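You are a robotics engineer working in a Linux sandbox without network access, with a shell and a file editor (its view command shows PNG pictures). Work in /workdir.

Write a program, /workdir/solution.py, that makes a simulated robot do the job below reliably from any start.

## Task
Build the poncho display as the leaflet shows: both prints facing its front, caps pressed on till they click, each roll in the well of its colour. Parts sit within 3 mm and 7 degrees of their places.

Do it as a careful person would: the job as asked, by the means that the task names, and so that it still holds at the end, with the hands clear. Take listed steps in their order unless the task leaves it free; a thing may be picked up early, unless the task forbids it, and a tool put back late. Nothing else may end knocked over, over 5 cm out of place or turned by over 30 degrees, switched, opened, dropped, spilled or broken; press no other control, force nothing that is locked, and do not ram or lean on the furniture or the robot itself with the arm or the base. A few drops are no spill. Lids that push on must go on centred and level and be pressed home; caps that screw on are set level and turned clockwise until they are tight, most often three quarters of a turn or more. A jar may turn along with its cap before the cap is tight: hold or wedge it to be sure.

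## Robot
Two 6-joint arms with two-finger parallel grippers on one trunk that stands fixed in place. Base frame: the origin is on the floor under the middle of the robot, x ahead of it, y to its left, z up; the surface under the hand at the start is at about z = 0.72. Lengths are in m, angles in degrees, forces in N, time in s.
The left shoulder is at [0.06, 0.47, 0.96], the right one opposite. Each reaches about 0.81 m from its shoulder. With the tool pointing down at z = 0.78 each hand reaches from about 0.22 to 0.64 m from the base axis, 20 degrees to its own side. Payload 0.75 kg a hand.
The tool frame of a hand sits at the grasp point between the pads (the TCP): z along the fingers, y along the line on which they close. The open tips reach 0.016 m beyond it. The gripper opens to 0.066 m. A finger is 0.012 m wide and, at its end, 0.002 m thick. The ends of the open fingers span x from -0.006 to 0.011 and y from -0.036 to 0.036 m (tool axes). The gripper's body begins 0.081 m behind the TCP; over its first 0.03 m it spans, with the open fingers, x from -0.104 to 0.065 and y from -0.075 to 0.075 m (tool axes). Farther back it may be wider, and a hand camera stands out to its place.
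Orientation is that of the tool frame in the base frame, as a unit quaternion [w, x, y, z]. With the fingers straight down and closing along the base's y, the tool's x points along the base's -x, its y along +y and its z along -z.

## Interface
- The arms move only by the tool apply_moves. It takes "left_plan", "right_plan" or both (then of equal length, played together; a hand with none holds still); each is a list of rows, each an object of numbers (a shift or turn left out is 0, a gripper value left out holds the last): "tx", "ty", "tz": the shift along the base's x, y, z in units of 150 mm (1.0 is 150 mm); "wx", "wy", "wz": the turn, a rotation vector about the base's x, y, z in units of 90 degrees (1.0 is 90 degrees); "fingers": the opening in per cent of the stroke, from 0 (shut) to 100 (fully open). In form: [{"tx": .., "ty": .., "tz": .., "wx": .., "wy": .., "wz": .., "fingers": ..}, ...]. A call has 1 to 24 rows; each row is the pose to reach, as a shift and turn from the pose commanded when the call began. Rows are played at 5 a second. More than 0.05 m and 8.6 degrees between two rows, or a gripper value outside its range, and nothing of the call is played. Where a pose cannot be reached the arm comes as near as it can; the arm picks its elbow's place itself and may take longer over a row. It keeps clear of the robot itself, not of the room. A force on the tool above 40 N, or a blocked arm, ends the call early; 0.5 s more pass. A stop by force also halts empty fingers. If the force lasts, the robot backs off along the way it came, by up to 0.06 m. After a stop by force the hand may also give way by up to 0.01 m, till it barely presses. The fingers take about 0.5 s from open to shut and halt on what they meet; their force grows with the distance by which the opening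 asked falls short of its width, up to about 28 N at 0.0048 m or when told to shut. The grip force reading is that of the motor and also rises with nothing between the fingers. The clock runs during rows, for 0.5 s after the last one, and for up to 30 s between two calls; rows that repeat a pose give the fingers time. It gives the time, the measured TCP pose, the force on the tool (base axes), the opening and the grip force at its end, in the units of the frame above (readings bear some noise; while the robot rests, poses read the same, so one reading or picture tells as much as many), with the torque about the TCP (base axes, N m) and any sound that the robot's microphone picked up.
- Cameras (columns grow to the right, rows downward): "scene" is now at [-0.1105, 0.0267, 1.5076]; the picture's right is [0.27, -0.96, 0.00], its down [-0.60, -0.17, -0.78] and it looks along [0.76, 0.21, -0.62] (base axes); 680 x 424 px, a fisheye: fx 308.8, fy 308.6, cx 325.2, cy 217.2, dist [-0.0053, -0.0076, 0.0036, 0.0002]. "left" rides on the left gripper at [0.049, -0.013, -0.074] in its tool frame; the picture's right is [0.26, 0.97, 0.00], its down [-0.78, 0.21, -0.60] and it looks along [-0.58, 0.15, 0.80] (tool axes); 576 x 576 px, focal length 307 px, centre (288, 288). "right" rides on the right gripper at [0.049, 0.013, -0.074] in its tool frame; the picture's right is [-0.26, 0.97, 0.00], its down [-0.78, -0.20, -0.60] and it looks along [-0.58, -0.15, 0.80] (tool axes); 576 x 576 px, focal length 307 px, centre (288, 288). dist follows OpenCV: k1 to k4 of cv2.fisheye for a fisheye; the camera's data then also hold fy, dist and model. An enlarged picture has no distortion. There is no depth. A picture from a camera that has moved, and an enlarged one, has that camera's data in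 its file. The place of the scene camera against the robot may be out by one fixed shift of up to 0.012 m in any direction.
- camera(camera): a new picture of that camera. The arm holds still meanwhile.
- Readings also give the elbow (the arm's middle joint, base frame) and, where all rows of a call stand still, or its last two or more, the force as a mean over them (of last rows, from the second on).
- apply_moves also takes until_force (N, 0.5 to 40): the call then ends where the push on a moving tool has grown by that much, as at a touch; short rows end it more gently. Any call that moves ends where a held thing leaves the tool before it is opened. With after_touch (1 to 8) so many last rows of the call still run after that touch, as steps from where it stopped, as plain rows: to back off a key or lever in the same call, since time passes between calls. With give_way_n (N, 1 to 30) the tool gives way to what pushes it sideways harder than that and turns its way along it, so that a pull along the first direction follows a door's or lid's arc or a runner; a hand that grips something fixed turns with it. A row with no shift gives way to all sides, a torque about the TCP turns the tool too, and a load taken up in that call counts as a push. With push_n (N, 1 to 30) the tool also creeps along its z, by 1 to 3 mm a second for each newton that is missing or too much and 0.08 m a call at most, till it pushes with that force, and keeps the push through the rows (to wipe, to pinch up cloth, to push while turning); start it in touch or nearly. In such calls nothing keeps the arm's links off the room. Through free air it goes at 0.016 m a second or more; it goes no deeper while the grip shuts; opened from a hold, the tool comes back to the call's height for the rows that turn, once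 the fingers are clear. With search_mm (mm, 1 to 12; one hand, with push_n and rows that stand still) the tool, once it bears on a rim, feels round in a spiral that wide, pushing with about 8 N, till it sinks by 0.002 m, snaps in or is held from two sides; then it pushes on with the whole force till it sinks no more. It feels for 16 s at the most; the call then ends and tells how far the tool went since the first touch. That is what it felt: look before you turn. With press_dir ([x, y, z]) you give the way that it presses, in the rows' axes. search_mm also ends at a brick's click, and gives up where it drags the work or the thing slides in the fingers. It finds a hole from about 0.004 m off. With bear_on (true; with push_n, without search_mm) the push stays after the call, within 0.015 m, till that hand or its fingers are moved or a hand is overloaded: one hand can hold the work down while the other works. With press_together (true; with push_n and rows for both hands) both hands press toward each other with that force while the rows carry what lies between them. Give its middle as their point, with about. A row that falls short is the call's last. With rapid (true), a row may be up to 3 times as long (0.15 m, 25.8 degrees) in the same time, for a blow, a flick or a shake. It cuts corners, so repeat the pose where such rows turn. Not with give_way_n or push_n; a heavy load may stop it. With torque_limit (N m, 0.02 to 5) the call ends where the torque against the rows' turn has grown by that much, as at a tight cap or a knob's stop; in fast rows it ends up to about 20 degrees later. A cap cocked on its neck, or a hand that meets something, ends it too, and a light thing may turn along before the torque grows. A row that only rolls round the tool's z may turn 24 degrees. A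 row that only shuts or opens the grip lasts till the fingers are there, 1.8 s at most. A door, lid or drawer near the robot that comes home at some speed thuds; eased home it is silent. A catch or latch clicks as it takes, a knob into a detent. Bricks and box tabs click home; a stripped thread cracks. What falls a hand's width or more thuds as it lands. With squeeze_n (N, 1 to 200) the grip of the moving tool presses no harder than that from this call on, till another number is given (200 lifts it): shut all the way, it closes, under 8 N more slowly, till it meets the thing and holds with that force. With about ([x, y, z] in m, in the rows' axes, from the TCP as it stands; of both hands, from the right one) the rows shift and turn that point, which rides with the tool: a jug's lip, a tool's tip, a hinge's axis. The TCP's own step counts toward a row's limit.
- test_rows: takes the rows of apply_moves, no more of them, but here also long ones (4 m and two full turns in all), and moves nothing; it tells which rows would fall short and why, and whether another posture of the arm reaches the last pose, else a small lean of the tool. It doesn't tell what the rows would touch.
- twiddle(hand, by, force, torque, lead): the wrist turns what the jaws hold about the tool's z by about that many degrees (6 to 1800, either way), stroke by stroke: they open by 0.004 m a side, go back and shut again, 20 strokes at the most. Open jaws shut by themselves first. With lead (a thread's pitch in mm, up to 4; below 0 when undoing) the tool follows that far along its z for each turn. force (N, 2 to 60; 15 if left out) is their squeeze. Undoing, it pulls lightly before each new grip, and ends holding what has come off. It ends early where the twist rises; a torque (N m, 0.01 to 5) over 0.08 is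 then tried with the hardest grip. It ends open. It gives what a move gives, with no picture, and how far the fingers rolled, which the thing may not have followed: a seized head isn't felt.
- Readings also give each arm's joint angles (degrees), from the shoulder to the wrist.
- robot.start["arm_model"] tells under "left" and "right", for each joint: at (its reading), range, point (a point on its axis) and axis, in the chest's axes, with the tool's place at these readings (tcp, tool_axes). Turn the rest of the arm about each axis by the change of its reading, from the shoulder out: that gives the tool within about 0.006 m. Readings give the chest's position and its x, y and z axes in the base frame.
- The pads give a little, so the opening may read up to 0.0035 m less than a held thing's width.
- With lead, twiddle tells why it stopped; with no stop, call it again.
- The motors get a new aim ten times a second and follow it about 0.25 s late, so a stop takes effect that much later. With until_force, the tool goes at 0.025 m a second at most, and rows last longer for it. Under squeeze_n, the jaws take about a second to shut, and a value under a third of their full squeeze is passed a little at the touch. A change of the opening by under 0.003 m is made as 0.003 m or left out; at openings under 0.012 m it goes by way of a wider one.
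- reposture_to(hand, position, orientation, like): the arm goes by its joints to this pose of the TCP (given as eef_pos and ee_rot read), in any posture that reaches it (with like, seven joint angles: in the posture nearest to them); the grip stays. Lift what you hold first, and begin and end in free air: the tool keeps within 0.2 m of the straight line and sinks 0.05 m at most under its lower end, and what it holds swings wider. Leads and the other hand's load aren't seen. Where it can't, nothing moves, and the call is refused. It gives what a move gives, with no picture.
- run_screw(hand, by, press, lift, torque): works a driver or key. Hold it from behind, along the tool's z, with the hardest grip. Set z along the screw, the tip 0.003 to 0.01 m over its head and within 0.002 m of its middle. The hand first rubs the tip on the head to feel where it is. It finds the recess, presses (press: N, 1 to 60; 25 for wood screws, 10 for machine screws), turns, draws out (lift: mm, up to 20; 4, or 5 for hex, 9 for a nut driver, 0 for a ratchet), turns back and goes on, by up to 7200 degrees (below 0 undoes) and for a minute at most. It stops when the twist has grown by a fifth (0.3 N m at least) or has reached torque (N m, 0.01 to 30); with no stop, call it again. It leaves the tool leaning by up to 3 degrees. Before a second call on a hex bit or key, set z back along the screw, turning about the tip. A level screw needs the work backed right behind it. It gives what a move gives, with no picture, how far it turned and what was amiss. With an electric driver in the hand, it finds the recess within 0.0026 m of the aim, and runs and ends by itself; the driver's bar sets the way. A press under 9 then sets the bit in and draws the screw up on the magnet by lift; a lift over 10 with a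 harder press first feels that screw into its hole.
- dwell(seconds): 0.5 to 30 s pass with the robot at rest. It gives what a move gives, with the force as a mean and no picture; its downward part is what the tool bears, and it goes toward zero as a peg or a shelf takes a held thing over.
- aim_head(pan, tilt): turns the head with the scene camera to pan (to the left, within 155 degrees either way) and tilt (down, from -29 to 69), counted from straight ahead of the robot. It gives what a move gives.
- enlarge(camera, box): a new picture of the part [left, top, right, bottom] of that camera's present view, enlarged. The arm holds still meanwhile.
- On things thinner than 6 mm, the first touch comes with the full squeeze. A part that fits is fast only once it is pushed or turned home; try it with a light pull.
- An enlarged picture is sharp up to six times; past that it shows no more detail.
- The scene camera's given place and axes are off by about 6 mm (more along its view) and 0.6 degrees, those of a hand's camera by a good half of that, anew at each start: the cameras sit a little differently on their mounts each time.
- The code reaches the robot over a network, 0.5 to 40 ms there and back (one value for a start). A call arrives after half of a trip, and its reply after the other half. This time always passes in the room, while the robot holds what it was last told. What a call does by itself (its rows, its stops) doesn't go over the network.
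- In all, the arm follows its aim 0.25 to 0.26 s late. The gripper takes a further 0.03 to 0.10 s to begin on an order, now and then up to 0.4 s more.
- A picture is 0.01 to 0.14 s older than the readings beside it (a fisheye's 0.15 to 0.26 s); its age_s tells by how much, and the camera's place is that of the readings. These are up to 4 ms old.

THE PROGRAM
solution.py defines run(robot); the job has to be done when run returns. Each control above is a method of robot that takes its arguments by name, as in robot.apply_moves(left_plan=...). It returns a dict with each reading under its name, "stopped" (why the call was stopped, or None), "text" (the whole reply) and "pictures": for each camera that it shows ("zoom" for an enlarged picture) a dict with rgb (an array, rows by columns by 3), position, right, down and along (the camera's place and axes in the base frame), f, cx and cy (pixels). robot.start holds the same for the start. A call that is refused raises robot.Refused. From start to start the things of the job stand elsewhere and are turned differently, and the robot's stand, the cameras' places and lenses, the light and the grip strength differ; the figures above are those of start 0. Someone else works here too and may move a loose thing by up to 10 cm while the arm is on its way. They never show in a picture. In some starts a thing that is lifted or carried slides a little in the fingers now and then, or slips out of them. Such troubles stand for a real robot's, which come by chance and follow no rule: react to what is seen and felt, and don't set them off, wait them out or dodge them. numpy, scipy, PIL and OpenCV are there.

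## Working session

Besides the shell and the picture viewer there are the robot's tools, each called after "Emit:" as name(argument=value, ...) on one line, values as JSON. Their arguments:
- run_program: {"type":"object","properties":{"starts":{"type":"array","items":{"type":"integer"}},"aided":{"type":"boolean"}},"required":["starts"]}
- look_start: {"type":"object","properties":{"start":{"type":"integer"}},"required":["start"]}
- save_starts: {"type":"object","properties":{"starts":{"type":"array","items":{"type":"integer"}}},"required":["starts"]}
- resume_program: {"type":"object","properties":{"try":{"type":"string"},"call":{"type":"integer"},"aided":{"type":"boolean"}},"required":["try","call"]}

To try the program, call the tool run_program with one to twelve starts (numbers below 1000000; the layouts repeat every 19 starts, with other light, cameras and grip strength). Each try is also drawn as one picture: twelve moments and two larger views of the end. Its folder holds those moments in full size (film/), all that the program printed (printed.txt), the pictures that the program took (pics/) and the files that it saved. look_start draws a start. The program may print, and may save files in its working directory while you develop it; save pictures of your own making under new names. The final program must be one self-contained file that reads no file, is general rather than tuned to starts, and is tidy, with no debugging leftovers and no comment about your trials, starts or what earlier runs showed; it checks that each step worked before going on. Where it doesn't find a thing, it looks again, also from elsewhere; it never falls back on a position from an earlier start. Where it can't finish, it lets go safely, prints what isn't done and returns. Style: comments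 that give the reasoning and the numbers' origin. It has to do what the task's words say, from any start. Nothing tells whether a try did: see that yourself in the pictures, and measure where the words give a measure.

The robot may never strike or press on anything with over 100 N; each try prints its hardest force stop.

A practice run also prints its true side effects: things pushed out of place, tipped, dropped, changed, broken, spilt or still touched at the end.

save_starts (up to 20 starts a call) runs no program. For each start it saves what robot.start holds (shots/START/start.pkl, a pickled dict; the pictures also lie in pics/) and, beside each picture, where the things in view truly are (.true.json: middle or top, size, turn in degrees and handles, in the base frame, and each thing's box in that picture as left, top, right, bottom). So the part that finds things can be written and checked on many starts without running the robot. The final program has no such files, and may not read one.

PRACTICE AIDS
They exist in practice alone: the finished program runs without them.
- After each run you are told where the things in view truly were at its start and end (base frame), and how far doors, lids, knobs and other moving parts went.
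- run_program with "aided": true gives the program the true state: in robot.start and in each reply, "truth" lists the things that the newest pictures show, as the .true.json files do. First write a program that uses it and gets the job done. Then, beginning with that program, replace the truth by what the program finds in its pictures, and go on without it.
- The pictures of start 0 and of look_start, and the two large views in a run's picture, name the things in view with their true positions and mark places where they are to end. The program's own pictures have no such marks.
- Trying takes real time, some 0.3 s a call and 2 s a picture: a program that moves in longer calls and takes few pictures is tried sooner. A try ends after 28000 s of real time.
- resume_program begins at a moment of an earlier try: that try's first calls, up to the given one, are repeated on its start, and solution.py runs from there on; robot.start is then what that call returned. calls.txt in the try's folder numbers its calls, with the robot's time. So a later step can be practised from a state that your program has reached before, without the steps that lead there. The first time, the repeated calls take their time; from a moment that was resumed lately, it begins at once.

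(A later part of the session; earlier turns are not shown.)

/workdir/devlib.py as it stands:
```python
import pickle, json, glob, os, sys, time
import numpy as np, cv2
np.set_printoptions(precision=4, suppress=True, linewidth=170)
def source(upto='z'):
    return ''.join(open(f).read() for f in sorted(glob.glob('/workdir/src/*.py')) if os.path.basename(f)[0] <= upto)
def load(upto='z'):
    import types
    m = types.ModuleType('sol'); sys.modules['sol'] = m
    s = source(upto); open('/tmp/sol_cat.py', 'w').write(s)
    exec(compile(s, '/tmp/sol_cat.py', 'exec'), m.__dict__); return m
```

```bash
cd /workdir; cat src/c_vision.py src/d_belief.py
```

```text
# ------------------------------------------------------------------------------- pictures

class View:
    """A pinhole picture from one camera, which stood at a frame of the filter."""

    def __init__(self, picture, eye):
        self.eye, self.rgb, self.focal = eye, picture['rgb'], picture['f']
        self.centre = np.array([picture['cx'], picture['cy']]) - 0.5
        self.size = np.array(self.rgb.shape[1::-1])
        self.smooth = cv2.GaussianBlur(self.rgb.astype(np.float32), (0, 0), 0.8)
        self.grey, self.leeway = None, 0        # leeway widens the ranges of all colours
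        self._grain = {}

    def pixels(self, points):
        return points[..., :2] / np.maximum(points[..., 2:], 0.005) * self.focal + self.centre

    def shows(self, points):
        pixels = self.pixels(points)
        return (points[..., 2] > 0.02) & (pixels > 3).all(-1) & (pixels < self.size - 4).all(-1)

    @staticmethod
    def read(image, pixels):
        """The values of an image at a list or a table of pixels; 0 outside it."""
        shape = pixels.shape[:-1] + image.shape[2:]
        if not pixels.size:
            return np.zeros(shape)
        return cv2.remap(image, pixels.reshape(len(pixels), -1, 2).astype(np.float32), None,
                         cv2.INTER_LINEAR).reshape(shape)

    def trace(self, relative, edges):
        """Edge samples as pixels, their normals there, and the pixels' rate with the part's twist."""
        rotation, points = relative[:3, :3], carry(relative, edges[:, :3])
        lens = np.zeros((len(edges), 2, 3))
        lens[:, 0, 0] = lens[:, 1, 1] = 1
        lens[:, :, 2] = -points[:, :2] / points[:, 2:]
        lens = lens * (self.focal / points[:, 2, None, None]) @ rotation
        along = unit((lens @ edges[:, 3:, None])[..., 0])
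        rates = np.concatenate([lens, np.cross(edges[:, None, :3], lens)], -1)
        return self.pixels(points), np.c_[along[:, 1], -along[:, 0]], rates

    def grain(self, blur):
        """The direction of edges at each pixel, as a doubled angle, with a length up to 1."""
        if blur not in self._grain:
            dx, dy = (cv2.Sobel(self.smooth, -1, *order) / 8 for order in ((1, 0), (0, 1)))
            field_ = np.dstack([(dx * dx - dy * dy).sum(2), 2 * (dx * dy).sum(2)])
            # Faint edges count as much as strong ones once they stand out of the noise.
            length = np.linalg.norm(field_, axis=2, keepdims=True)
            self._grain[blur] = cv2.GaussianBlur(field_ / (length + 4 + 6 * np.median(length)), (0, 0), blur)
        return self._grain[blur]

    @cached_property
    def linear(self):
        """The cameras roll off softly from about level 212; this undoes most of that."""
        over = np.clip((self.smooth - 212) / 43, 0, 0.97)
        return np.minimum(self.smooth, 212) + 43 * np.arctanh(over)

    def balance(self, pixels):
        """Takes the board's grey to be the commonest tint among pixels that should show the board."""
        values = self.read(self.linear, pixels)
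        values = values[values.min(1) > 10]
        if len(values) < 20:
            raise Trouble('the picture shows nothing of the board')
        tints = np.log(values[:, ::2] / values[:, 1:2])
        alike = np.abs(tints[::5, None] - tints).max(-1) < 0.08
        self.grey = np.median(values[alike[alike.sum(1).argmax()]], 0)

    def tones(self, values):
        """Hue, saturation and brightness of a table of colours, with the board's grey as white."""
        return cv2.cvtColor((values / self.grey).astype(np.float32), cv2.COLOR_RGB2HSV)

    def likeness(self, colour):
        """From 0 to 1 at each pixel: how well it has that colour."""
        hue, tolerance, saturations, brightnesses = COLOURS[colour]
        h, s, v = np.moveaxis(self.tones(self.linear), -1, 0)
        margins = [(tolerance - np.abs(wrapped(h - hue))) / 4,
                   (s - saturations[0]) / 0.08, (saturations[1] - s) / 0.08,
                   (v - brightnesses[0]) / 0.15, (brightnesses[1] - v) / 0.15]
        return np.clip(0.5 + self.leeway + np.min(margins, 0), 0, 1).astype(np.float32)

    def edge_near(self, pixels, normals, reach):
        """For each sample, how far along its normal the picture has an edge, and whether it has."""
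        steps = np.arange(-reach - 2, reach + 2.01, 0.5)
        along = np.c_[-normals[:, 1], normals[:, 0]]
        lanes = []
        for side in (-2.0, 0.0, 2.0):
            at = (pixels + side * along)[:, None] + steps[:, None] * normals[:, None]
            lanes.append(cv2.remap(self.smooth, at.astype(np.float32), None, cv2.INTER_LINEAR,
                                   borderMode=cv2.BORDER_REPLICATE))
        profile = np.mean(lanes, 0)
        across = np.linalg.norm(profile[:, 4:] - profile[:, :-4], axis=2)
        aslant = np.linalg.norm(lanes[2] - lanes[0], axis=2)[:, 3:-3] / 2
        before, here, after, steps = across[:, :-2], across[:, 1:-1], across[:, 2:], steps[3:-3]
        # An edge is a step of 5 levels or more that runs within some 25 degrees of the model's.
        peak = (here >= before) & (here > after) & (here > 5) & (aslant < 0.45 * here)
        merit = peak * np.minimum(here, 25) * np.exp(-0.5 * (steps / (0.6 * reach)) ** 2)
        best = np.arange(len(pixels)), merit.argmax(1)
        bend = np.minimum(before[best] - 2 * here[best] + after[best], -1e-6)
        return steps[best[1]] + np.clip(0.25 * (before[best] - after[best]) / bend, -1, 1), merit[best] > 0


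def doubled(normals):
    return np.stack([normals[..., 0] ** 2 - normals[..., 1] ** 2, 2 * normals[..., 0] * normals[..., 1]], -1)


def visible_edges(view, shape, relative, covers=()):
    """The edge samples that are in the picture and not behind anything.

    relative is the part's pose in the camera's frame; covers are (solid, margin) in that frame."""
    eye = inverse(relative)[:3, 3]
    edges = shape.edges(eye)
    edges = edges[view.shows(carry(relative, edges[:, :3]))]
    for solid in shape.solids:
        edges = edges[~solid.hides(eye, edges[:, :3], -0.2 * MM)]
    for solid, margin in covers:
        edges = edges[~solid.hides(np.zeros(3), carry(relative, edges[:, :3]), margin)]
    if shape is POST and len(edges):
        # Seen edge-on, the four edges of the groove's face blur into the outline, and would outvote all others.
        outline = ConvexHull(view.pixels(carry(relative, shape.solids[0].corners))).equations
        pixels, normals, _ = view.trace(relative, edges)
        parallel = np.abs(normals @ outline[:, :2].T) > 0.95
        inside = np.where(parallel, -pixels @ outline[:, :2].T - outline[:, 2], np.inf).min(1)
        edges = edges[(inside < 0.02) | (inside > 4)]
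    return edges


@dataclass
class Match:
    """How a shape fits a picture."""
    relative: np.ndarray            # its pose in the camera's frame
    count: int                      # edge samples that should be seen
    share: float                    # of those, the share found
    information: np.ndarray = None  # what the edges tell about a twist from that pose
    pull: np.ndarray = None
    merit: float = -np.inf


def first_guesses(view, edges, relative, doubt, count=4):
    """Twists within the doubt at which the edges fall on edges of the picture.

    Every shift in the picture is tried, for a few values of what else the doubt allows."""
    edges = edges[::len(edges) // 160 + 1]
    pixels, normals, rates = view.trace(relative, edges)
    mean = rates.mean(0)
    sway = mean @ doubt @ mean.T + np.eye(2)
    reach = int(min(3.2 * np.sqrt(np.linalg.eigvalsh(sway)[-1]), 130)) + 1
    gain = doubt @ mean.T @ np.linalg.inv(sway)
    sizes, axes = np.linalg.eigh(doubt - gain @ mean @ doubt)
    rest = axes * np.sqrt(np.maximum(sizes, 0))
    _, sizes, axes = np.linalg.svd((normals[:, None] @ rates)[:, 0] @ rest / np.sqrt(len(edges)), full_matrices=False)
    if reach <= 4 and sizes[0] < 1.3:
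        return [np.zeros(6)]
    stride = 1 + reach // 50
    steps = [min(int(2.5 * size / (2 + stride) + 0.4), most) for size, most in zip(sizes, (4, 2, 1))]
    grain = np.pad(view.grain(0.6 + 0.7 * stride), ((reach, reach), (reach, reach), (0, 0)))
    offsets = np.arange(-reach, reach + 1, stride)
    moves = np.stack(np.meshgrid(offsets, offsets), -1)
    unlikely = (moves @ np.linalg.inv(sway) * moves).sum(-1)
    peaks = []
    for values in itertools.product(*[np.arange(-n, n + 1) * 2.5 / (n + 0.5) for n in steps]):
        change = rest @ axes[:3].T @ values
        pixels, normals, _ = view.trace(relative @ twist(change), edges)
        total = np.zeros(moves.shape, np.float32)
        for (x, y), direction in zip(np.clip(pixels + 0.5, 0, view.size - 1).astype(int), doubled(normals)):
            total += grain[y:y + 2 * reach + 1:stride, x:x + 2 * reach + 1:stride] * direction.astype(np.float32)
        score = (total.sum(-1) / len(edges) - 0.006 * (unlikely + np.dot(values, values))).astype(np.float32)
        tops = np.argwhere(score == cv2.dilate(score, np.ones((5, 5))))
        peaks += [(score[y, x], change + gain @ moves[y, x])
                  for y, x in tops[np.argsort(-score[tuple(tops.T)])[:count]]]
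    guesses = []
    for _, change in sorted(peaks, key=lambda peak: -peak[0]):
        if len(guesses) < count and all(np.abs(rates @ (change - other)).mean() > 2.5 for other in guesses):
            guesses.append(change)
    return guesses


def refine(view, shape, expected, doubt, change, covers):
    """Draws the shape's edges onto the picture's, from a first guess of its twist."""
    relative, prior = expected @ twist(change), np.linalg.inv(doubt)
    for reach in (7, 5, 3, 2):
        if reach in (7, 3):
            edges = visible_edges(view, shape, relative, covers)
        if len(edges) < 12:
            return Match(expected, len(edges), 0.0)
        pixels, normals, rates = view.trace(relative, edges)
        miss, found = view.edge_near(pixels, normals, reach)
        rates = (normals[:, None] @ rates)[:, 0]
        # The shapes are true to about 0.15 mm. Neighbouring samples share that error, so a
        # whole part counts as no more than 24 independent ones.
        noise = np.hypot(0.3, 0.15 * MM * view.focal / carry(relative, edges[:, :3])[:, 2])
        weight = found / noise ** 2 / max(1, found.sum() / 24)
        offset, step = untwist(inverse(expected) @ relative), np.zeros(6)
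        for _ in range(3):
            robust = weight / (1 + ((miss - rates @ step) / np.maximum(reach / 4, noise)) ** 2)
            information = rates.T @ (rates * robust[:, None])
            step = np.linalg.solve(information + prior, rates.T @ (robust * miss) - prior @ offset)
        relative, miss = relative @ twist(step), miss - rates @ step
    share = np.mean(found * np.exp(-0.5 * (miss / (0.6 + noise)) ** 2))
    offset = untwist(inverse(expected) @ relative)
    return Match(relative, len(edges), share, information, rates.T @ (robust * miss),
                 share - 0.004 * offset @ prior @ offset)


def match(view, shape, expected, doubt, covers=()):
    """The best fit of a shape near its expected pose in the camera's frame."""
    edges = visible_edges(view, shape, expected, covers)
    if len(edges) < 12:
        return Match(expected, len(edges), 0.0)
    return max((refine(view, shape, expected, doubt, change, covers)
                for change in first_guesses(view, edges, expected, doubt)), key=lambda found: found.merit)


def candidates(view, shape, likeness, rests, allowed):
    """Searches a view for a shape, by its colour and edges, in each of the ways it may rest.

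    allowed(points) tells where in the base frame its middle may be. Gives poses, the best first."""
    eye = view.eye.world()
    camera, stride = inverse(eye), 3
    # Its middle lies on or near a pixel of its colour, even where other things hide that spot.
    near = 7 + int(0.3 * np.ptp(shape.coloured, axis=0).max() * view.focal / max(eye[2, 3] - BOARD_TOP, 0.3))
    rows, columns = np.nonzero(cv2.dilate(likeness, np.ones((near, near)))[::stride, ::stride] > 0.5)
    rays = np.c_[(np.c_[columns, rows] * stride - view.centre) / view.focal, np.ones(len(rows))] @ eye[:3, :3].T
    rays, found = rays[rays[:, 2] < -0.2], []
    for rest in rests:
        middle = carry(rest, shape.coloured).mean(0)
        places = eye[:3, 3] + rays * (middle[2] - eye[2, 3]) / rays[:, 2:]
        places = places[allowed(places)] - middle
        places = places[::len(places) // 4000 + 1]
        moves = (places @ camera[:3, :3].T).astype(np.float32)[:, None]
        probes = carry(camera @ rest, shape.coloured[::len(shape.coloured) // 20 + 1]).astype(np.float32)
        colour = view.read(likeness, view.pixels(moves + probes)).mean(1)
        # Within a tile of 12 cm the shape shows much the same edges.
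        tiles = np.where(colour > 0.4, np.floor(places[:, :2] / 0.12 + 50) @ (100, 1), 0)
        for tile in np.unique(tiles[tiles > 0]):
            chosen = np.flatnonzero(tiles == tile)
            chosen = chosen[np.argsort(-colour[chosen])[:400]]
            relative = camera @ shift(*places[chosen[0]]) @ rest
            edges = visible_edges(view, shape, relative)
            if len(edges) >= 12:
                edges = edges[::len(edges) // 120 + 1]
                points = moves[chosen] - moves[chosen[0]] + carry(relative, edges[:, :3]).astype(np.float32)
                grain = view.read(view.grain(2.0), view.pixels(points))
                score = (grain * doubled(view.trace(relative, edges)[1])).sum(-1).mean(1) + 0.4 * colour[chosen]
                found += [(score[k], shift(*places[chosen[k]]) @ rest) for k in np.argsort(-score)[:40:4]]
    return [frame for _, frame in sorted(found, key=lambda entry: -entry[0])[:400]]


def distinct(frames, points, gap, count):
    """The first few poses that put some points of a shape at least a gap apart."""
    kept = []
    for frame in frames:
        if all(np.linalg.norm(carry(frame, points) - carry(other, points), axis=1).mean() > gap for other in kept):
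            kept.append(frame)
            if len(kept) == count:
                break
    return kept


# ----------------------------------------------------------------------------- the filter

class Belief:
    """The joint covariance of all frames; each frame keeps its own best estimate."""

    def __init__(self):
        self.frames, self.covariance = [], np.zeros((0, 0))

    def join(self, frame, doubt):
        frame.slot = slice(6 * len(self.frames), 6 * len(self.frames) + 6)
        self.frames.append(frame)
        self.covariance = np.pad(self.covariance, (0, 6))
        self.loosen(frame, doubt)

    def loosen(self, frame, doubt, kept=1.0):
        """Adds doubt to a frame, of whose old error a share is kept."""
        self.covariance[frame.slot] *= kept
        self.covariance[:, frame.slot] *= kept
        self.covariance[frame.slot, frame.slot] += doubt

    def rates(self, frame, origin=None):
        """How a frame's pose against another changes with the state, as a twist in its own axes."""
        result = np.zeros((6, len(self.covariance)))
        for link, sign in ((frame, 1), (origin, -1)):
            while link is not None:
                result[:, link.slot] += sign * link.rates()
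                link = link.parent
        return adjoint(inverse(frame.world())) @ result

    def doubt(self, frame, origin=None):
        rates = self.rates(frame, origin)
        return rates @ self.covariance @ rates.T

    def fuse(self, frame, origin, found):
        """Takes in a match of a frame's shape in a picture from the camera at origin."""
        rates = self.rates(frame, origin)
        doubt = rates @ self.covariance @ rates.T + spread(0.05, 0.02)
        offset = untwist(inverse(frame.world()) @ origin.world() @ found.relative)
        after = np.linalg.inv(np.linalg.inv(doubt) + found.information)
        gain = self.covariance @ rates.T @ np.linalg.inv(doubt)
        change = gain @ after @ (found.pull + found.information @ offset)
        self.covariance -= gain @ (doubt - after) @ gain.T
        self.covariance = (self.covariance + self.covariance.T) / 2
        for each in self.frames:
            each.correct(change[each.slot])

    def saved(self):
        return self.covariance.copy(), [dict(vars(frame)) for frame in self.frames]

    def restore(self, saved):
        self.covariance = saved[0].copy()
        for frame, values in zip(self.frames, saved[1]):
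            vars(frame).update(values)

    @contextmanager
    def supposing(self):
        """Whatever is moved within this context goes back to where it was."""
        before = self.saved()
        try:
            yield
        finally:
            self.restore(before)


class Frame:
    """An estimated pose against a parent frame, or against the base."""

    def __init__(self, belief, local, doubt, parent=None):
        self.belief, self.local, self.parent = belief, local, parent
        belief.join(self, doubt)

    def world(self):
        return self.local if self.parent is None else self.parent.world() @ self.local

    def rates(self):
        return adjoint(self.world())

    def correct(self, change):
        self.local = self.local @ twist(change)


class Joints:
    """An arm's readings and the constant offsets by which its joints truly differ from them."""
    parent = None

    def __init__(self, belief, hand):
        self.belief, self.hand, self.reading, self.offset = belief, hand, np.zeros(6), np.zeros(6)
        # The task says that a hand lies some millimetres and up to 6 degrees off: the degrees
        # have to be in the wrist, as the long links would make centimetres of them.
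        belief.join(self, np.diag(np.radians([1.0, 1.0, 1.5, 3.5, 3.5, 3.5]) ** 2))

    def true(self):
        return self.reading + self.offset

    def world(self):
        return tool_at(self.hand, self.true())

    def rates(self):
        return jacobian(self.hand, self.true())

    def correct(self, change):
        self.offset = self.offset + change
        # A linear step leaves an error of the order of its square.
        self.belief.loosen(self, np.eye(6) * (0.5 * change @ change) ** 2)


class Part(Frame):
    """A thing of the job. Its parent is the tool that holds it, the plinth it sits in, or none."""

    def __init__(self, belief, name, shape, colour):
        super().__init__(belief, np.eye(4), spread(1, 1))
        self.name, self.shape, self.colour = name, shape, colour
        self.known = False

    def solids(self):
        frame = self.world()
        return [solid.at(frame) for solid in self.shape.solids]

    def corners(self):
        return np.vstack([solid.corners for solid in self.solids()])

    def unsettle(self, doubt, kept=1.0):
        """Adds doubt, but none about a round part's own axis: no picture would ever settle that."""
        axes = np.r_[np.ones(5), 0 if self.shape.outline else 1]
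        self.belief.loosen(self, doubt * np.outer(axes, axes), kept)

    def put(self, frame, doubt, parent=None):
        """Starts the estimate anew from a pose in the base frame."""
        self.parent, self.known = parent, True
        self.local = frame if parent is None else inverse(parent.world()) @ frame
        self.unsettle(doubt, kept=0.0)

    def move(self, change):
        """Changes the estimate in its own axes; its error stays the same motion in the room."""
        into, covariance = adjoint(inverse(change)), self.belief.covariance
        self.local = self.local @ change
        covariance[self.slot] = into @ covariance[self.slot]
        covariance[:, self.slot] = covariance[:, self.slot] @ into.T

    def lose(self):
        """Keeps the last pose only as a hint for the search."""
        self.local, self.parent, self.known = self.world(), None, False

    def twins(self):
        """The turns after which a post or a roll looks much the same; a lying one may be end for end."""
        turns = turn_z(np.arange(0, 360, 90 if self.shape is POST else 360))
        if self.shape in (POST, ROLL) and tilt_of(self.world()) > 45:
            high = self.shape.solids[0].corners[:, 2].max()
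            turns = np.vstack([turns, shift(z=high) @ turn_x(180) @ turns])
        return turns
```

```bash
cd /workdir; cat src/e_arm.py; cat dev.py; cat /tmp/ft.py; cat /tmp/ch.py
```

```text
# ---------------------------------------------------------------------------- moving an arm

# What the joint offsets do not explain of a tool's pose; it changes with the posture.
WANDER = spread(0.5, 0.1)
# Of each joint's drive in N m/rad, from how far it gives under a known load.
STIFFNESS = np.array([43, 200, 170, 10, 42, 10])
# A joint comes to rest short of its command: it sags under the arm's weight, and its friction
# grows with that load. The figures are a fit to the lag of the joints at rest, in degrees.
WEIGHTS = (0.83, 1.53, 0.49)        # for each metre of lever of the elbow, the wrist and the tool
SAG = np.array([0, 1, 0.72, 4.5, 2.3, 14])
FRICTION = np.array([0.14, 0.15, 0.08, 0.14, 0.19, 0.13])
LOAD_FRICTION = np.array([0, 0.57, 0.57, 0, 0, 0])
# Drawn in and high up, where an arm hides nothing of the board from the head.
PARKED = np.radians([15, -30, 112, 0, 90, 0])


def camera_pose(picture):
    u, _, v = np.linalg.svd(np.column_stack([picture['right'], picture['down'], picture['along']]))
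    return pose(u @ v, picture['position'])


def lead(hand, joints, sense, push):
    """How far a command has to lead joints that turn in some sense, to exert a wrench as well."""
    frames, rates = links(hand, joints), jacobian(hand, joints)
    masses = frames[2], frames[4], frames[5] @ shift(-0.021)
    load = sum(wrench(frame[:3, 3], (0, 0, -weight)) @ rates * (np.arange(6) < bearers)
               for frame, weight, bearers in zip(masses, WEIGHTS, (2, 3, 6)))
    return np.radians(sense * (FRICTION + LOAD_FRICTION * np.abs(load)) - SAG * load) + push @ rates / STIFFNESS


def duration(hand, path):
    """Rows that each leg of a joint path takes at full speed, well within a row's limits."""
    tools = tool_at(hand, path)
    distance, angle = apart(tools[:-1], tools[1:])
    return np.max([distance / 0.04, angle / (7 * DEG), np.abs(np.diff(path, axis=0)).max(1) / (9 * DEG)], 0)


def resampled(hand, path, steps):
    """A joint path cut up anew; steps(total) gives the cuts, counted in rows at full speed."""
    fine = np.vstack([np.linspace(a, b, 12, endpoint=False) for a, b in itertools.pairwise(path)] + [path[-1]])
    clock = np.r_[0, np.cumsum(duration(hand, fine) + 1e-9)]
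    cuts = steps(clock[-1])
    return np.column_stack([np.interp(cuts, clock, joint) for joint in fine.T])


def eased(total, speed):
    """Cuts that start gently and end slowly, so that the joints stop where their leads say."""
    cuts, step = [0.0], 0.15
    while cuts[-1] < total:
        step = min(speed, 2 * step, 0.45 * (total - cuts[-1]) + 0.02)
        cuts.append(min(total, cuts[-1] + step))
    return np.array(cuts[1:])


class Arm:
    def __init__(self, robot, belief, hand, team):
        self.robot, self.hand, self.team = robot, hand, team
        self.joints = Joints(belief, hand)
        self.tool = Frame(belief, np.eye(4), WANDER, self.joints)
        self.command, self.sense, self.width, self.heard = None, np.zeros(6), STROKE, ''
        self.note(robot.start)
        # The task puts a hand camera's error at a good half of 6 mm and 0.6 degrees.
        self.lens = robot.start['pictures'][hand]
        self.eye = Frame(belief, inverse(self.joints.world()) @ camera_pose(self.lens), spread(3, 0.35), self.tool)

    def note(self, reply):
        """Takes the readings; the tool's pose has finer digits than the joints and sharpens them."""
        joints = np.radians(np.delete(reply[self.hand + '_joint angles'], 2))
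        w, x, y, z = reply[self.hand + '_ee_rot']
        read = pose(Rotation.from_quat([x, y, z, w]).as_matrix(), reply[self.hand + '_eef_pos'])
        tool = tool_at(self.hand, joints)
        scale = 1 / np.r_[[0.08 * MM] * 3, [0.04 * DEG] * 3]
        rates = scale[:, None] * (adjoint(inverse(tool)) @ jacobian(self.hand, joints))
        joints += np.linalg.solve(rates.T @ rates + np.eye(6) / (0.03 * DEG) ** 2,
                                  rates.T @ (scale * untwist(inverse(tool) @ read)))
        kept = np.exp(-np.abs(joints - self.joints.reading).max() / (25 * DEG))
        self.tool.local = twist(kept * untwist(self.tool.local))
        self.tool.belief.loosen(self.tool, (1 - kept ** 2) * WANDER, kept)
        self.joints.reading, self.width = joints, reply[self.hand + '_grip_width']
        self.heard += ' '.join(row for row in reply['text'].splitlines() if row.startswith('heard'))

    def solids(self, wider=0.0):
        frames = links(self.hand, self.joints.true())
        return ([solid.at(self.tool.world()) for solid in fingers(self.width + wider) + HOUSING]
                + [UPPER_SOLID.at(frames[1]), FORE_SOLID.at(frames[3])])

    def joints_for(self, tools):
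        return joints_for(self.hand, tools @ inverse(self.tool.local))[0]

    def reset(self, joints):
        """Goes to a posture by the robot's own means, which makes the commanded pose known."""
        command = tool_at(self.hand, joints + lead(self.hand, joints, 0, np.zeros(6)))
        x, y, z, w = Rotation.from_matrix(command[:3, :3]).as_quat()
        self.command = tool_at(self.hand, self.joints.reading)
        self.note(self.robot.reposture_to(
            hand=self.hand, position=command[:3, 3].tolist(), orientation=[w, x, y, z],
            like=np.insert(np.degrees(joints), 2, 0).tolist()))
        self.command, self.sense = command, np.zeros(6)

    def halt(self, reply, reason):
        """A stop drops the commands of both arms, and rows count from those: so both get new ones."""
        for arm in self.team:
            arm.note(reply)
            with suppress(self.robot.Refused):
                arm.reset(arm.joints.reading)
        raise Trouble(reason)

    def play(self, commands, opening=None):
        """Sends commanded tool poses as rows, with more between them where they lie far apart."""
        poses = [self.command]
        for command in commands:
            distance, angle = apart(poses[-1], command)
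            count = int(max(distance / 0.049, angle / (8.4 * DEG))) + 1
            poses += list(between(poses[-1], command, np.arange(1, count + 1) / count))
        for chunk in np.array_split(np.array(poses[1:]), (len(poses) + 22) // 24):
            shifts = (chunk[:, :3, 3] - self.command[:3, 3]) / 0.15
            turns = untwist(chunk @ inverse(self.command))[:, 3:] / (90 * DEG)
            rows = [dict(zip(('tx', 'ty', 'tz', 'wx', 'wy', 'wz'), row)) for row in np.c_[shifts, turns].tolist()]
            if opening is not None:
                rows[0]['fingers'] = float(np.clip(100 * opening / STROKE, 0, 100))
            reply = self.robot.apply_moves(**{self.hand + '_plan': rows})
            if reply['stopped']:
                self.halt(reply, reply['stopped'])
            self.note(reply)
            self.command = chunk[-1]
        return reply

    def grip(self, opening):
        self.play([self.command] * 2, opening)

    def run(self, rows, opening=None, forces=None):
        """Goes through true joint positions, one a row, the tool exerting a force in each."""
        commands, anchor = [], self.joints.true()
        for row, force in zip(rows, np.zeros((len(rows), 3)) if forces is None else forces):
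            moved = np.abs(row - anchor) > 0.04 * DEG
            self.sense, anchor = np.where(moved, np.sign(row - anchor), self.sense), np.where(moved, row, anchor)
            push = wrench(tool_at(self.hand, row)[:3, 3], force)
            commands.append(row - self.joints.offset + lead(self.hand, row, self.sense, push))
        return self.play(tool_at(self.hand, np.array(commands + commands[-1:])), opening)

    def follow(self, path, speed=1.0, opening=None, free=True):
        """Runs smoothly along a joint path. In free air it ends within a few millimetres."""
        rows = resampled(self.hand, np.vstack([self.joints.true(), path]), lambda total: eased(total, speed))
        reply = self.run(rows, opening)
        distance, angle = apart(tool_at(self.hand, rows[-1]), self.joints.world())
        if free and (distance > 0.011 or angle > 3 * DEG):
            self.halt(reply, f'the {self.hand} hand stopped {distance / MM:.0f} mm short')

    def path_through(self, tools):
        """The joints for tool poses that lie close together and near the present one."""
        path = self.joints_for(np.array([self.tool.world(), *tools]))
        if (np.abs(np.diff(path, axis=0)) > 35 * DEG).any() or (path < LOWEST).any() or (path > HIGHEST).any():
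            raise Trouble(f'the {self.hand} wrist cannot follow a straight move')
        return path[1:]

    def glide(self, tools, speed=0.5, opening=None, free=True):
        """Moves the tool along straight lines through some poses."""
        poses = [self.tool.world()]
        for tool in tools:
            distance, angle = apart(poses[-1], tool)
            count = int(max(distance / 0.015, angle / (5 * DEG))) + 1
            poses += list(between(poses[-1], tool, np.arange(1, count + 1) / count))
        self.follow(self.path_through(poses[1:]), speed, opening, free)

    def haul(self, tool, force):
        """Steps toward a pose with a level force; gives the lag, and the force for the next step."""
        goal = self.joints_for(tool)
        self.run([goal], forces=[force])
        lag = (tool - self.tool.world())[:2, 3]
        rates = (adjoint(shift(*-tool[:3, 3])) @ jacobian(self.hand, goal))[:2]
        force = force + np.r_[0.6 * np.linalg.solve(rates / STIFFNESS @ rates.T, lag), 0]
        # Some 5 N a hand move the plinth; much more would only mean that it has met something.
        return np.linalg.norm(lag), force * 12 / max(np.linalg.norm(force), 12)


# ===================================================================== development hooks
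import pickle as _pk, time as _time, io as _io, traceback as _tb, os as _os
np.set_printoptions(precision=2, suppress=True, linewidth=200)
class _Log:
    f = open('dev.txt', 'w'); bin = open('dev.pkl', 'wb'); calls = 0; t = 0; views = 0; truth = None; cpu0 = _time.process_time(); quiet = 0
def log(*a):
    print(f'[{_Log.calls:3d} {_Log.t:5.0f}s]', *a, file=_Log.f, flush=True)
def dump(*a): _pk.dump(a, _Log.bin); _Log.bin.flush()
class _Robot:
    def __init__(s, r): s._r = r; s.start = r.start; s.Refused = r.Refused
    def __getattr__(s, name):
        def call(**kw):
            try: rep = getattr(s._r, name)(**kw)
            except Exception as e: log('REFUSED', name, str(e)[:300]); raise
            finally: _Log.calls += 1
            t0 = _Log.t; _Log.t = rep.get('time_s', _Log.t)
            if rep.get('truth'): _Log.truth = rep['truth']
            if name not in ('enlarge', 'camera'):
                if name == 'reposture_to' and _Log.calls > 3:
                    h = kw['hand']; log('   reposture', h, f'{_Log.t - t0:.1f}s moved', ((np.array(rep[h + '_eef_pos']) - _Log.last[h + '_eef_pos']) * 1e3).round(1))
                _Log.last = rep
                extra = [l for l in rep['text'].split('\n') if l and not l.startswith(('time_s', 'left_', 'right_', 'chest', 'head', 'left joints allow', 'right joints allow', 'stops so far'))]
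                if extra or rep['stopped']: log('   text:', name, extra, rep['stopped'] if rep['stopped'] not in extra else '')
            return rep
        return call
def mmdeg(T): x = untwist(T); return np.r_[x[:3] * 1e3, np.degrees(x[3:])].round(1)
_view = Scene.view
def _view2(self, points, arm=None):
    v = _view(self, points, arm); _Log.views += 1; v.no = _Log.views; v.cam = arm.hand if arm else 'scene'
    dump('view', v.no, v.cam, _Log.calls, cv2.imencode('.jpg', v.rgb[..., ::-1], [1, 94])[1].tobytes(), v.focal, v.centre, v.eye.world(), _Log.truth); return v
Scene.view = _view2
_fit = Scene.fit
_SH = {BOARD: 'BOARD', PLINTH: 'PLINTH', SIGN: 'SIGN', STRIP: 'STRIP', POST: 'POST', CAP: 'CAP', ROLL: 'ROLL'}
def _fit2(self, view, part, doubt=None):
    import sys
    t = _time.process_time(); m = _fit(self, view, part, doubt); dt = _time.process_time() - t
    if sys._getframe(1).f_code.co_name == 'audit' and (m.share > part.shape.sure or not tells(m, part)): return m
    exp = inverse(view.eye.world()) @ part.world(); cov = self.covers(view, part)
    E = visible_edges(view, part.shape, m.relative, cov)
    d = self.belief.doubt(part, view.eye) + spread(0.2, 0.1) if doubt is None else doubt
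    dump('fit', view.no, part.name, _SH[part.shape], exp, d, m.relative, m.share, E.astype(np.float32), [(s.corners.astype(np.float32), s.planes.astype(np.float32), g) for s, g in cov])
    log(f'   fit v{view.no} {view.cam[0]} {part.name} n={m.count} share={m.share:.2f} d={mmdeg(inverse(exp) @ m.relative)} {dt:.1f}s')
    return m
Scene.fit = _fit2
_follow = Arm.follow
def _follow2(self, path, speed=1.0, opening=None, free=True):
    q0 = self.joints.reading.copy(); t0 = _Log.t
    try: _follow(self, path, speed, opening, free)
    finally:
        goal = np.array(path[-1]); T = tool_at(self.hand, goal); e = (self.joints.world()[:3, 3] - T[:3, 3]) * 1e3
        cmd = joints_for(self.hand, self.command)[0]
        dump('move', self.hand, q0, np.array(path) - self.joints.offset, cmd, self.joints.reading.copy(), free, speed, self.width)
        log(f'   {self.hand[0]} move {_Log.t - t0:.1f}s to {T[:3, 3].round(3).tolist()} err {e.round(1)} dq {np.degrees(self.joints.true() - goal).round(2)} w={self.width * 1e3:.1f} F={_Log.last[self.hand + "_ft_force"]}')
Arm.follow = _follow2
_run = Arm.run
def _run2(self, rows, opening=None, forces=None):
    r = _run(self, rows, opening, forces)
    if forces is not None and abs(forces[-1][2]) + abs(forces[0][2]) > 0:
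        log(f'   {self.hand[0]} push {np.round(forces[-1], 1)} err {((self.joints.world() - tool_at(self.hand, rows[-1]))[:3, 3] * 1e3).round(1)} w={self.width * 1e3:.1f} F={_Log.last[self.hand + "_ft_force"]}')
    return r
Arm.run = _run2
class _P(_pk.Pickler):
    def persistent_id(s, o):
        if isinstance(o, _Robot): return ('robot',)
        if isinstance(o, Shape): return ('g', _SH[o])
        if isinstance(o, type) and globals().get(o.__name__) is o and o.__module__ == Scene.__module__: return ('g', o.__name__)
    def reducer_override(s, o):
        if not isinstance(o, (type, Shape, _Robot)) and type(o).__module__ == Scene.__module__ and hasattr(o, '__dict__') and not callable(o): return (object.__new__, (type(o),), o.__dict__)
        return NotImplemented
def checkpoint(job, tag):
    _P(open(f'ck_{_Log.calls}_{tag}.pkl', 'wb')).dump((job, _Log.calls, _Log.views)); log('CHECKPOINT', tag, 'cpu', round(_time.process_time() - _Log.cpu0))
def restore(robot, path):
    class U(_pk.Unpickler):
        def persistent_load(s, p): return robot if p[0] == 'robot' else globals()[p[1]]
    job, _Log.calls, _Log.views = U(open(path, 'rb')).load(); job.planner.__dict__.setdefault('tried', []); return job

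def _trace(cls, name, fmt):
    f = getattr(cls, name)
    def g(self, *a, **k):
        t = _time.process_time(); r = f(self, *a, **k); log(name.upper(), fmt(self, r, *a), f'{_time.process_time() - t:.1f}s cpu'); return r
    g.__name__ = name; setattr(cls, name, g)
def _desc(g): return f"x{g[0,3]*1e3:.0f} z{g[2,3]*1e3:.0f} lean{np.degrees(np.arccos(np.clip(-g[2,2], -1, 1))):.0f} head{np.degrees(np.arctan2(g[1,2],g[0,2])):.0f}{' rolled' if g[2,0]>1e-6 else ''}"
def _at(p): return f'{p.name} at {p.world()[:3, 3].round(3).tolist()} yaw {yaw_of(p.world()):.0f} tilt {tilt_of(p.world()):.0f}'
_trace(Planner, 'leg', lambda s, r, part, *a: f'{part.name} cost {r.cost:.1f} ' + (f'{r.arm.hand} {r.berth.kind} [{_desc(r.grip)}]' + (f' -> [{_desc(r.next_grip)}]' if r.next_grip is not None else '') if r.arm else ''))
_trace(Planner, "hook", lambda s, r, arm, well, *a: f"{arm.hand} well {well[0,3]*1e3:.0f} cost {r[0]:.1f} {_desc(r[1])}")
_trace(Job, "burden", lambda s, r, place: f"{place[:2, 3].round(3).tolist()} {yaw_of(place):.0f} {r:.1f}")
_trace(Fitter, 'height_over', lambda s, r, part, frame: f'{part.name} {r*1e3:.1f} rel {mmdeg(inverse(frame) @ part.world())}')
_trace(Arm, 'haul', lambda s, r, tool, force: f'{s.hand} lag {r[0]*1e3:.1f} err {((s.tool.world()[:3,3]-tool[:3,3])*1e3).round(1)} force {np.round(force, 1)} F {_Log.last[s.hand+"_ft_force"]}')
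_trace(Arm, 'grip', lambda s, r, o: f'{s.hand} {o*1e3:.0f} -> {s.width*1e3:.1f}')
_trace(Scene, 'confirm', lambda s, r, views, part, *a: f'{part.name} {r:.0f}' + (f' grip [{_desc(inverse(part.local))}] {mmdeg(part.local)[:3]}' if part.parent in [x.tool for x in s.arms] else ''))
_trace(Scene, 'find', lambda s, r, part, *a: _at(part) if r else part.name + ' not found')
_trace(Scene, 'well_colours', lambda s, r: [x.colour for x in r])
_trace(Job, 'sits', lambda s, r, part, seat, *a: f'{part.name} {r} {mmdeg(inverse(s.scene.plinth.world() @ seat) @ part.world())}')
_trace(Part, 'lose', lambda s, r: _at(s))
_back = Handler.back_out
def _back2(self): log('TROUBLE', _tb.format_exc()[-700:]); _back(self)
Handler.back_out = _back2
_attempt = Job.attempt
def _attempt2(self, task, *a):
    _Log.step += 1
    if _Log.step <= getattr(self, 'done', 0): return True
    if _Log.step > STOP: return True
    log('STEP', _Log.step, task.__name__, [getattr(x, 'hand', x) for x in a]); r = _attempt(self, task, *a)
    self.done = _Log.step; checkpoint(self, f'step{_Log.step}'); return r
Job.attempt = _attempt2; _Log.step = 0; STOP = 999; RESUME = None
def run(robot):
    robot = _Robot(robot)
    try: (restore(robot, RESUME) if RESUME else Job(robot)).build()
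    except Exception:
        log(_tb.format_exc()); print(_tb.format_exc()[-600:])
import sys; sys.path.insert(0,'/workdir')
from ck import *
from rep import read, mkview
_d=S.distinct
def dd(frames,pts,gap,n):
    r=_d(frames,pts,gap,n)
    if gap==.02 or VERB: print("   rough" if gap==.02 else "      fine",[((f@[0,0,.083,1])[:3].round(2).tolist(),round(tilt_of(f))) for f in r])
    return r
S.distinct=dd; VERB=1
def test(run,step,wide,close,which,truth):
    j=ck(run,step); sc=j.scene; V,F,M=read(run)
    for a in sc.arms: a.joints.reading=PARKED-a.joints.offset
    def mk(n):
        v=mkview(V[n]); v.eye=sc.eye; return v
    calls=[wide]
    sc.view=lambda p,arm=None: mk(calls.pop() if calls else close)
    part=min([p for p in sc.posts if p not in j.seats],key=lambda p:np.linalg.norm(p.world()[:2,3]-which)); part.lose()
    _tp=sc.try_pose
    def tp(view,part,frame,doubt):
        r=_tp(view,part,frame,doubt); W=view.eye.world()@r.relative
        if r.share>.45: print(f'    n={r.count} share={r.share:.2f} tilt {tilt_of(frame):.0f}->{tilt_of(W):.0f} mid',(W@[0,0,.083,1])[:3].round(3))
        return r
    sc.try_pose=tp
    t=time.process_time(); r=sc.find_anyhow(part,sc.overview(TABLE,leeway=.7))
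    print(run,r,'mid',(part.world()@[0,0,.083,1])[:3].round(3),'truth',truth,'tilt',round(tilt_of(part.world())),f'{time.process_time()-t:.0f}s')
    goal=j.berth_in_plinth(part,POST_SEATS[0]); t=time.process_time(); l=j.planner.leg(part,goal); print('  leg',l.cost,l.arm and (l.arm.hand,desc(l.grip),l.berth.kind),f'{time.process_time()-t:.0f}s')
test('021_start88',5,53,57,(.526,-.351),(.513,-.311,.812))
test('021_start113',6,110,114,(.483,-.41),(.46,-.364,.822))
test('021_start90',5,int(sys.argv[1]),59,(.499,-.252),(.576,-.221,.74))
test('021_start94',5,int(sys.argv[2]),63,(.568,-.41),(.517,-.285,.74))
import sys; sys.path.insert(0,'/workdir')
from rep import *
out=[]
for run,no in (('021_start88',53),('021_start94',57),('021_start102',None),('021_start90',53)):
    V,F,M=read(run); first=mkview(V[1])
    if no is None: no=[n for n in V if V[n][2]=='scene' and abs(V[n][5]-V[1][5])<8 and V[n][3]>680][0]
    v=mkview(V[no]); print(first.size,first.focal,first.centre,v.focal,v.centre)
    grid=np.stack(np.meshgrid(*map(np.arange,v.size)),-1)
    before=v.read(first.smooth,(grid-v.centre)*first.focal/v.focal+first.centre)
    d=np.abs(v.smooth-before).max(2); print(np.percentile(d,[10,50,70,80]))
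    out+=[cv2.resize(v.rgb[...,::-1],(480,480)),cv2.resize(cv2.applyColorMap(np.clip(d*5,0,255).astype(np.uint8),cv2.COLORMAP_JET),(480,480))]
mont(out,'/workdir/pics/m.png',4)
```

```bash
cd /workdir; cat /tmp/ed.py; cat ck.py; cat drop.py; cat dry.py; cat rep.py | head -60
```

```text
import sys
def sub(f, old, new, count=1):
    p=f'/workdir/src/{f}'; import glob; p=glob.glob(p+'*')[0]
    s=open(p).read()
    assert s.count(old)>=1, (f, old[:60])
    assert count==0 or s.count(old)==count, (f, s.count(old), old[:60])
    open(p,'w').write(s.replace(old,new))
def between_(f, start, end, new):
    import glob; p=glob.glob(f'/workdir/src/{f}*')[0]; s=open(p).read()
    assert s.count(start)==1,(f,start,s.count(start))
    a=s.index(start); b=s.index(end,a) if end else len(s)
    open(p,'w').write(s[:a]+new+s[b:])
"""load a checkpoint into the current source"""
from devlib import *
S=load('z'); globals().update({k:v for k,v in S.__dict__.items() if not k.startswith('__')})
class _R:
    class Refused(Exception): pass
def ck(run,step):
    path=glob.glob(f'/workdir/runs/{run}/ck_*_step{step}.pkl')[0]
    class U(pickle.Unpickler):
        def persistent_load(s,p): return _R() if p[0]=='robot' else S.__dict__[p[1]]
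    j=U(open(path,'rb')).load()[0]; j.planner.__dict__.setdefault('tried',[]); return j
def desc(g): return f"x{g[0,3]*1e3:.0f} z{g[2,3]*1e3:.0f} l{np.degrees(np.arccos(np.clip(-g[2,2],-1,1))):.0f} h{np.degrees(np.arctan2(g[1,2],g[0,2])):.0f}{'r' if g[2,0]>1e-6 else ''}"
def table(j,arm,part,berth,grips):
    seated=berth.seats[:,None]@grips
    stages=np.stack([seated,seated@shift(z=-BACK),berth.lifted()[:,None]@grips])
    joints,span=joints_for(arm.hand,stages); st=strain(joints,span).max(0)
    obs=j.planner.obstacles(but=part)
    gap=np.min([arm_gaps(arm.hand,s.reshape(-1,6),part.shape.opening,obs).reshape(st.shape) for s in joints],0)
    return st,gap,span.max(0),joints
"""plan rate for fallen parts: drop.py kind n [seed]"""
from ck import *
RUNS=['020_start%d'%k for k in (71,80,88,94,46,102)]+[os.path.basename(d) for d in sorted(glob.glob('runs/019_start*'))]
def cases(kind,n,seed=0):
    rng=np.random.default_rng(seed); k=0
    while k<n:
        run=RUNS[rng.integers(len(RUNS))]
        step={'post':rng.integers(5,7),'cap':rng.integers(8,10),'roll':rng.integers(12,18)}[kind]
        try: j=ck(run,step)
        except Exception: continue
        sc=j.scene; pl=sc.plinth.world()
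        for a in sc.arms: a.joints.reading=PARKED.copy()
        if any(j.held_by(a) for a in sc.arms) or not all(p.known for p in sc.parts): continue
        if kind=='roll':
            todo=[w for w in j.order_of_wells() if j.rolls[w] not in j.seats]
            if not todo: continue
            part=j.rolls[todo[0]]; goal=j.berth_in_plinth(part,ROLL_SEATS[todo[0]])
        elif kind=='post':
            free=[s for s in POST_SEATS if not any(np.allclose(s,t) for t in j.seats.values())]
            if not free: continue
            part=j.nearest(sc.posts,(pl@free[0])[:3,3]); goal=j.berth_in_plinth(part,free[0])
        else:
            if len([p for p in sc.posts if p in j.seats])<2 or all(c in j.seats for c in sc.caps): continue
            post=[p for p in sc.posts if not any(c.parent is p for c in sc.caps)][0]; top=post.world()@PEG
            part=j.nearest(sc.caps,top[:3,3]); goal=Berth(top@ALL_ROUND,top[2,3]+PEG_HIGH+.014)
        a,b=part.world()[:2,3],goal.seats[0][:2,3]; rests=ways_to_lie(part.shape)
        things=[(s,0) for s,_ in j.planner.things(but=part)]
        for _ in range(200):
            xy=a+(b-a)*rng.random()**2+rng.normal(0,.045,2); F=shift(*xy)@turn_z(180*rng.integers(2))@rests[rng.integers(len(rests))]
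            if kind=='post': F=F@turn_z(90*rng.integers(4))
            on=sc.over(sc.plinth,0)(np.array([[*xy,0]]))[0]
            if on: F=shift(z=PLINTH_HIGH+.0003)@F
            if gaps(F[None],part.shape.solids,things)[0]>0: break
        else: continue
        how='on' if on else 'free'
        if kind=='roll' and not on and rng.random()<.6:
            d=np.cross(F[:3,2],(0,0,1))*rng.choice((-1,1)); Fs=shift(*(np.arange(0,.12,.001)[:,None]*d).T)@F; g=gaps(Fs,part.shape.solids,things)
            if (g<0).any(): F=Fs[max(np.argmax(g<0)-1,0)]; how='touch'
        part.put(F,FALLEN); k+=1
        yield j,part,goal,f'{run} s{step} {how} {F[:3,3].round(3).tolist()} ax {np.degrees(np.arctan2(F[1,2],F[0,2])):.0f} tilt {tilt_of(F):.0f}'
if __name__=='__main__':
    res=[]
    for j,part,goal,txt in cases(sys.argv[1],int(sys.argv[2]),int(sys.argv[3]) if len(sys.argv)>3 else 0):
        t=time.process_time(); r=j.planner.leg(part,goal); res.append((r.cost,time.process_time()-t,r.berth.kind if r.arm else ''))
        if r.cost>40 and len(sys.argv)<5: print(txt,f'{r.cost:.0f}',flush=True)
    c=np.array([r[0] for r in res]); print(sys.argv[1],'<15',(c<15).mean(),'<40',(c<40).mean(),'finite',np.isfinite(c).mean(),'cpu',np.mean([r[1] for r in res]).round(1),np.max([r[1] for r in res]).round(1),'rest',np.mean([r[2]=='rest' for r in res]))
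"""Dry run: perfect arms and eyes, no contact. usage: dry.py start[:drop=name,x,y,yaw,kind] ..."""
from devlib import *
S=load('z'); globals().update({k:v for k,v in S.__dict__.items() if not k.startswith('__')})
class Fake:
    class Refused(Exception): pass
    def __init__(s,i): s.start=pickle.load(open(f'/workdir/shots/{i}/start.pkl','rb'))
S.lead=lambda *a: np.zeros(6)
T=[0]; JOB=[None]; OUT=[]
def play(s,commands,opening=None):
    T[0]+=len(commands)*.2+.5
    s.joints.reading=joints_for(s.hand,np.array(commands[-1]))[0]; s.command=commands[-1]
    if opening is not None:
        s.width=min(opening,STROKE)
        for p in s_parts():
            if p.shape in GRIPS and min(depths(sol.planes[None],s.tool.world()[None,:3,3]+.008*s.tool.world()[None,:3,2])[0] for sol in p.solids())<.003 and opening==0: s.width=p.shape.width-.001
def s_parts(): return JOB[0].scene.parts
Arm.play=play
def reset(s,j): s.joints.reading=j.copy(); s.command=tool_at(s.hand,j)
Arm.reset=reset
_run=Arm.run
def run_(s,rows,opening=None,forces=None):
    if forces is not None and forces[-1][2]<-8: s.heard+='heard: snap'
    return _run(s,rows,opening,forces)
Arm.run=run_
class V:
    def __init__(s,eye): s.eye=eye
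def view(s,points,arm=None): T[0]+=.3; assert points.shape[1]==3; return V(arm.eye if arm else s.eye)
Scene.view=view; Scene.overview=view; Scene.in_sight=lambda *a:100
Scene.fit=lambda s,v,p,d=None: Match(inverse(v.eye.world())@p.world(),100,.9,np.eye(6)*1e6,np.zeros(6))
Scene.slides=lambda *a: []
Scene.well_colours=lambda s:s.rolls
def survey(j):
    sc=j.scene; tr=json.load(open(f'/workdir/shots/{j.no}/pics/000_scene.true.json'))['things']
    def T(t,z=0): return shift(*t['centre'][:2],BOARD_TOP+z)@turn_z(t['yaw'])
    def get(n): return [t for t in tr if n in t['name']]
    sc.eye=Frame(sc.belief,shift(-.1,0,1.5),spread(8,.6))
    sc.board.put(T(get('board')[0]),STANDING); sc.plinth.put(T(get('plinth')[0],.04),STANDING)
    for p,t in zip([sc.sign,sc.strip,*sc.posts,*sc.caps,*sc.rolls],get('sign')+get('strip')+get('post')+get('cap')+[get(c+' poncho')[0] for c in ROLL_COLOURS]):
        p.put(T(t),STANDING); sc.stands+=[s.at(inverse(sc.board.world())@p.world()) for s in p.shape.stand]
    for a in sc.arms: a.reset(PARKED)
Job.survey=survey
def desc(g): return f"x{g[0,3]*1e3:.0f} z{g[2,3]*1e3:.0f} l{np.degrees(np.arccos(np.clip(-g[2,2],-1,1))):.0f}{'r' if g[2,0]>1e-6 else ''}"
_leg=Planner.leg
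def leg(s,part,goal,holder=None):
    r=_leg(s,part,goal,holder)
    if sys._getframe(1).f_code.co_name!='bring': return r
    OUT.append(f"{part.name[:3]}:{r.arm.hand[0].upper()}{r.cost:.0f}[{desc(r.grip)}]{r.berth.kind[0] if r.berth.kind!='home' else ''}" if r.arm else part.name+':FAIL'); return r
Planner.leg=leg
_sl=Handler.slide_plinth
def sl(s,goal): p=s.scene.plinth.world(); _sl(s,goal); q=s.scene.plinth.world(); OUT.append(f'slide{apart(p,q)[0]*1e3:.0f}->({q[0,3]:.3f},{q[1,3]:.3f})')
Handler.slide_plinth=sl
_back=Handler.back_out
def back(s):
    import traceback; e=sys.exc_info()[1]
    if not isinstance(e,Trouble): traceback.print_exc()
    _back(s)
Handler.back_out=back
def make(i):
    j=JOB[0]=Job(Fake(i)); j.no=i; T[0]=0; OUT.clear(); return j
if __name__=='__main__':
    for i in map(int,sys.argv[1:]):
        t=time.process_time(); j=make(i); j.build(); print(i,f'sim {T[0]:.0f}s cpu {time.process_time()-t:.0f}s',' '.join(OUT),flush=True)
from devlib import *
from mont import mont
S=load('f'); globals().update({k:v for k,v in S.__dict__.items() if not k.startswith('__')})
class Eye:
    def __init__(s,T): s.T=T
    def world(s): return s.T
def read(run):
    f=open(glob.glob(f'/workdir/runs/{run}*/dev.pkl')[0],'rb'); V={}; F=[]; M=[]
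    while True:
        try: e=pickle.load(f)
        except Exception: break
        if e[0]=='view': V[e[1]]=e
        elif e[0]=='fit': F.append(e)
        else: M.append(e)
    return V,F,M
def mkview(e):
    rgb=cv2.imdecode(np.frombuffer(e[4],np.uint8),1)[...,::-1]
    return View(dict(rgb=np.ascontiguousarray(rgb),f=e[5],cx=e[6][0]+.5,cy=e[6][1]+.5),Eye(e[7]))
def covers_of(f): return [(Solid(c.astype(float),p.astype(float)),g) for c,p,g in f[9]]
def overlay(V,F,no,size=500,crop=False,name=None):
    v=mkview(V[no]); k=size/v.size[0]; box=(0,0,v.size[0])
    fs=[f for f in F if f[1]==no and len(f[8]) and (name is None or name in f[2])]
    if name=='best': fs=sorted([f for f in F if f[1]==no and len(f[8]) and 'plinth' not in f[2]],key=lambda f:len(f[8])*(f[7]-.5))[-1:]
    if crop and fs:
        p=v.trace(fs[-1][6],fs[-1][8].astype(float))[0]; r=np.ptp(p,axis=0).max()*.6+8; c=(p.min(0)+p.max(0))/2; box=(c[0]-r,c[1]-r,2*r); k=size/box[2]
    A=np.array([[k,0,(.5-box[0])*k-.5],[0,k,(.5-box[1])*k-.5]])
    src=v.rgb if k>=1 else cv2.GaussianBlur(v.rgb,(0,0),.4/k)
    im=cv2.warpAffine(src,A,(size,size),flags=cv2.INTER_LINEAR)
    for f in fs:
        p,n,_=v.trace(f[6],f[8].astype(float)); miss,ok=v.edge_near(p,n,2); ok&=np.abs(miss)<1.3
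        for (x,y),o in zip(p@A[:,:2].T+A[:,2],ok): cv2.circle(im,(int(x*16),int(y*16)),14,(0,255,255) if o else (255,0,255),-1,cv2.LINE_AA,4)
    cv2.putText(im,f"v{no} "+' '.join(f"{f[2][:4]}{f[7]:.2f}" for f in fs),(3,14),0,.45,(255,255,0),1)
    return np.ascontiguousarray(im[...,::-1])
if __name__=='__main__':
    # rep.py run cols size v1 v2c run2:v3 ...
    run=sys.argv[1]; V,F,M=read(run); out=[]
    for a in sys.argv[4:]:
        if ':' in a: run,a=a.split(':'); V,F,M=read(run)
        out.append(overlay(V,F,int(a.rstrip('cnb')),int(sys.argv[3]),a.endswith('c'),'none' if a.endswith('n') else 'best' if a.endswith('b') else None))
    mont(out,'/workdir/pics/m.png',int(sys.argv[2]))
```

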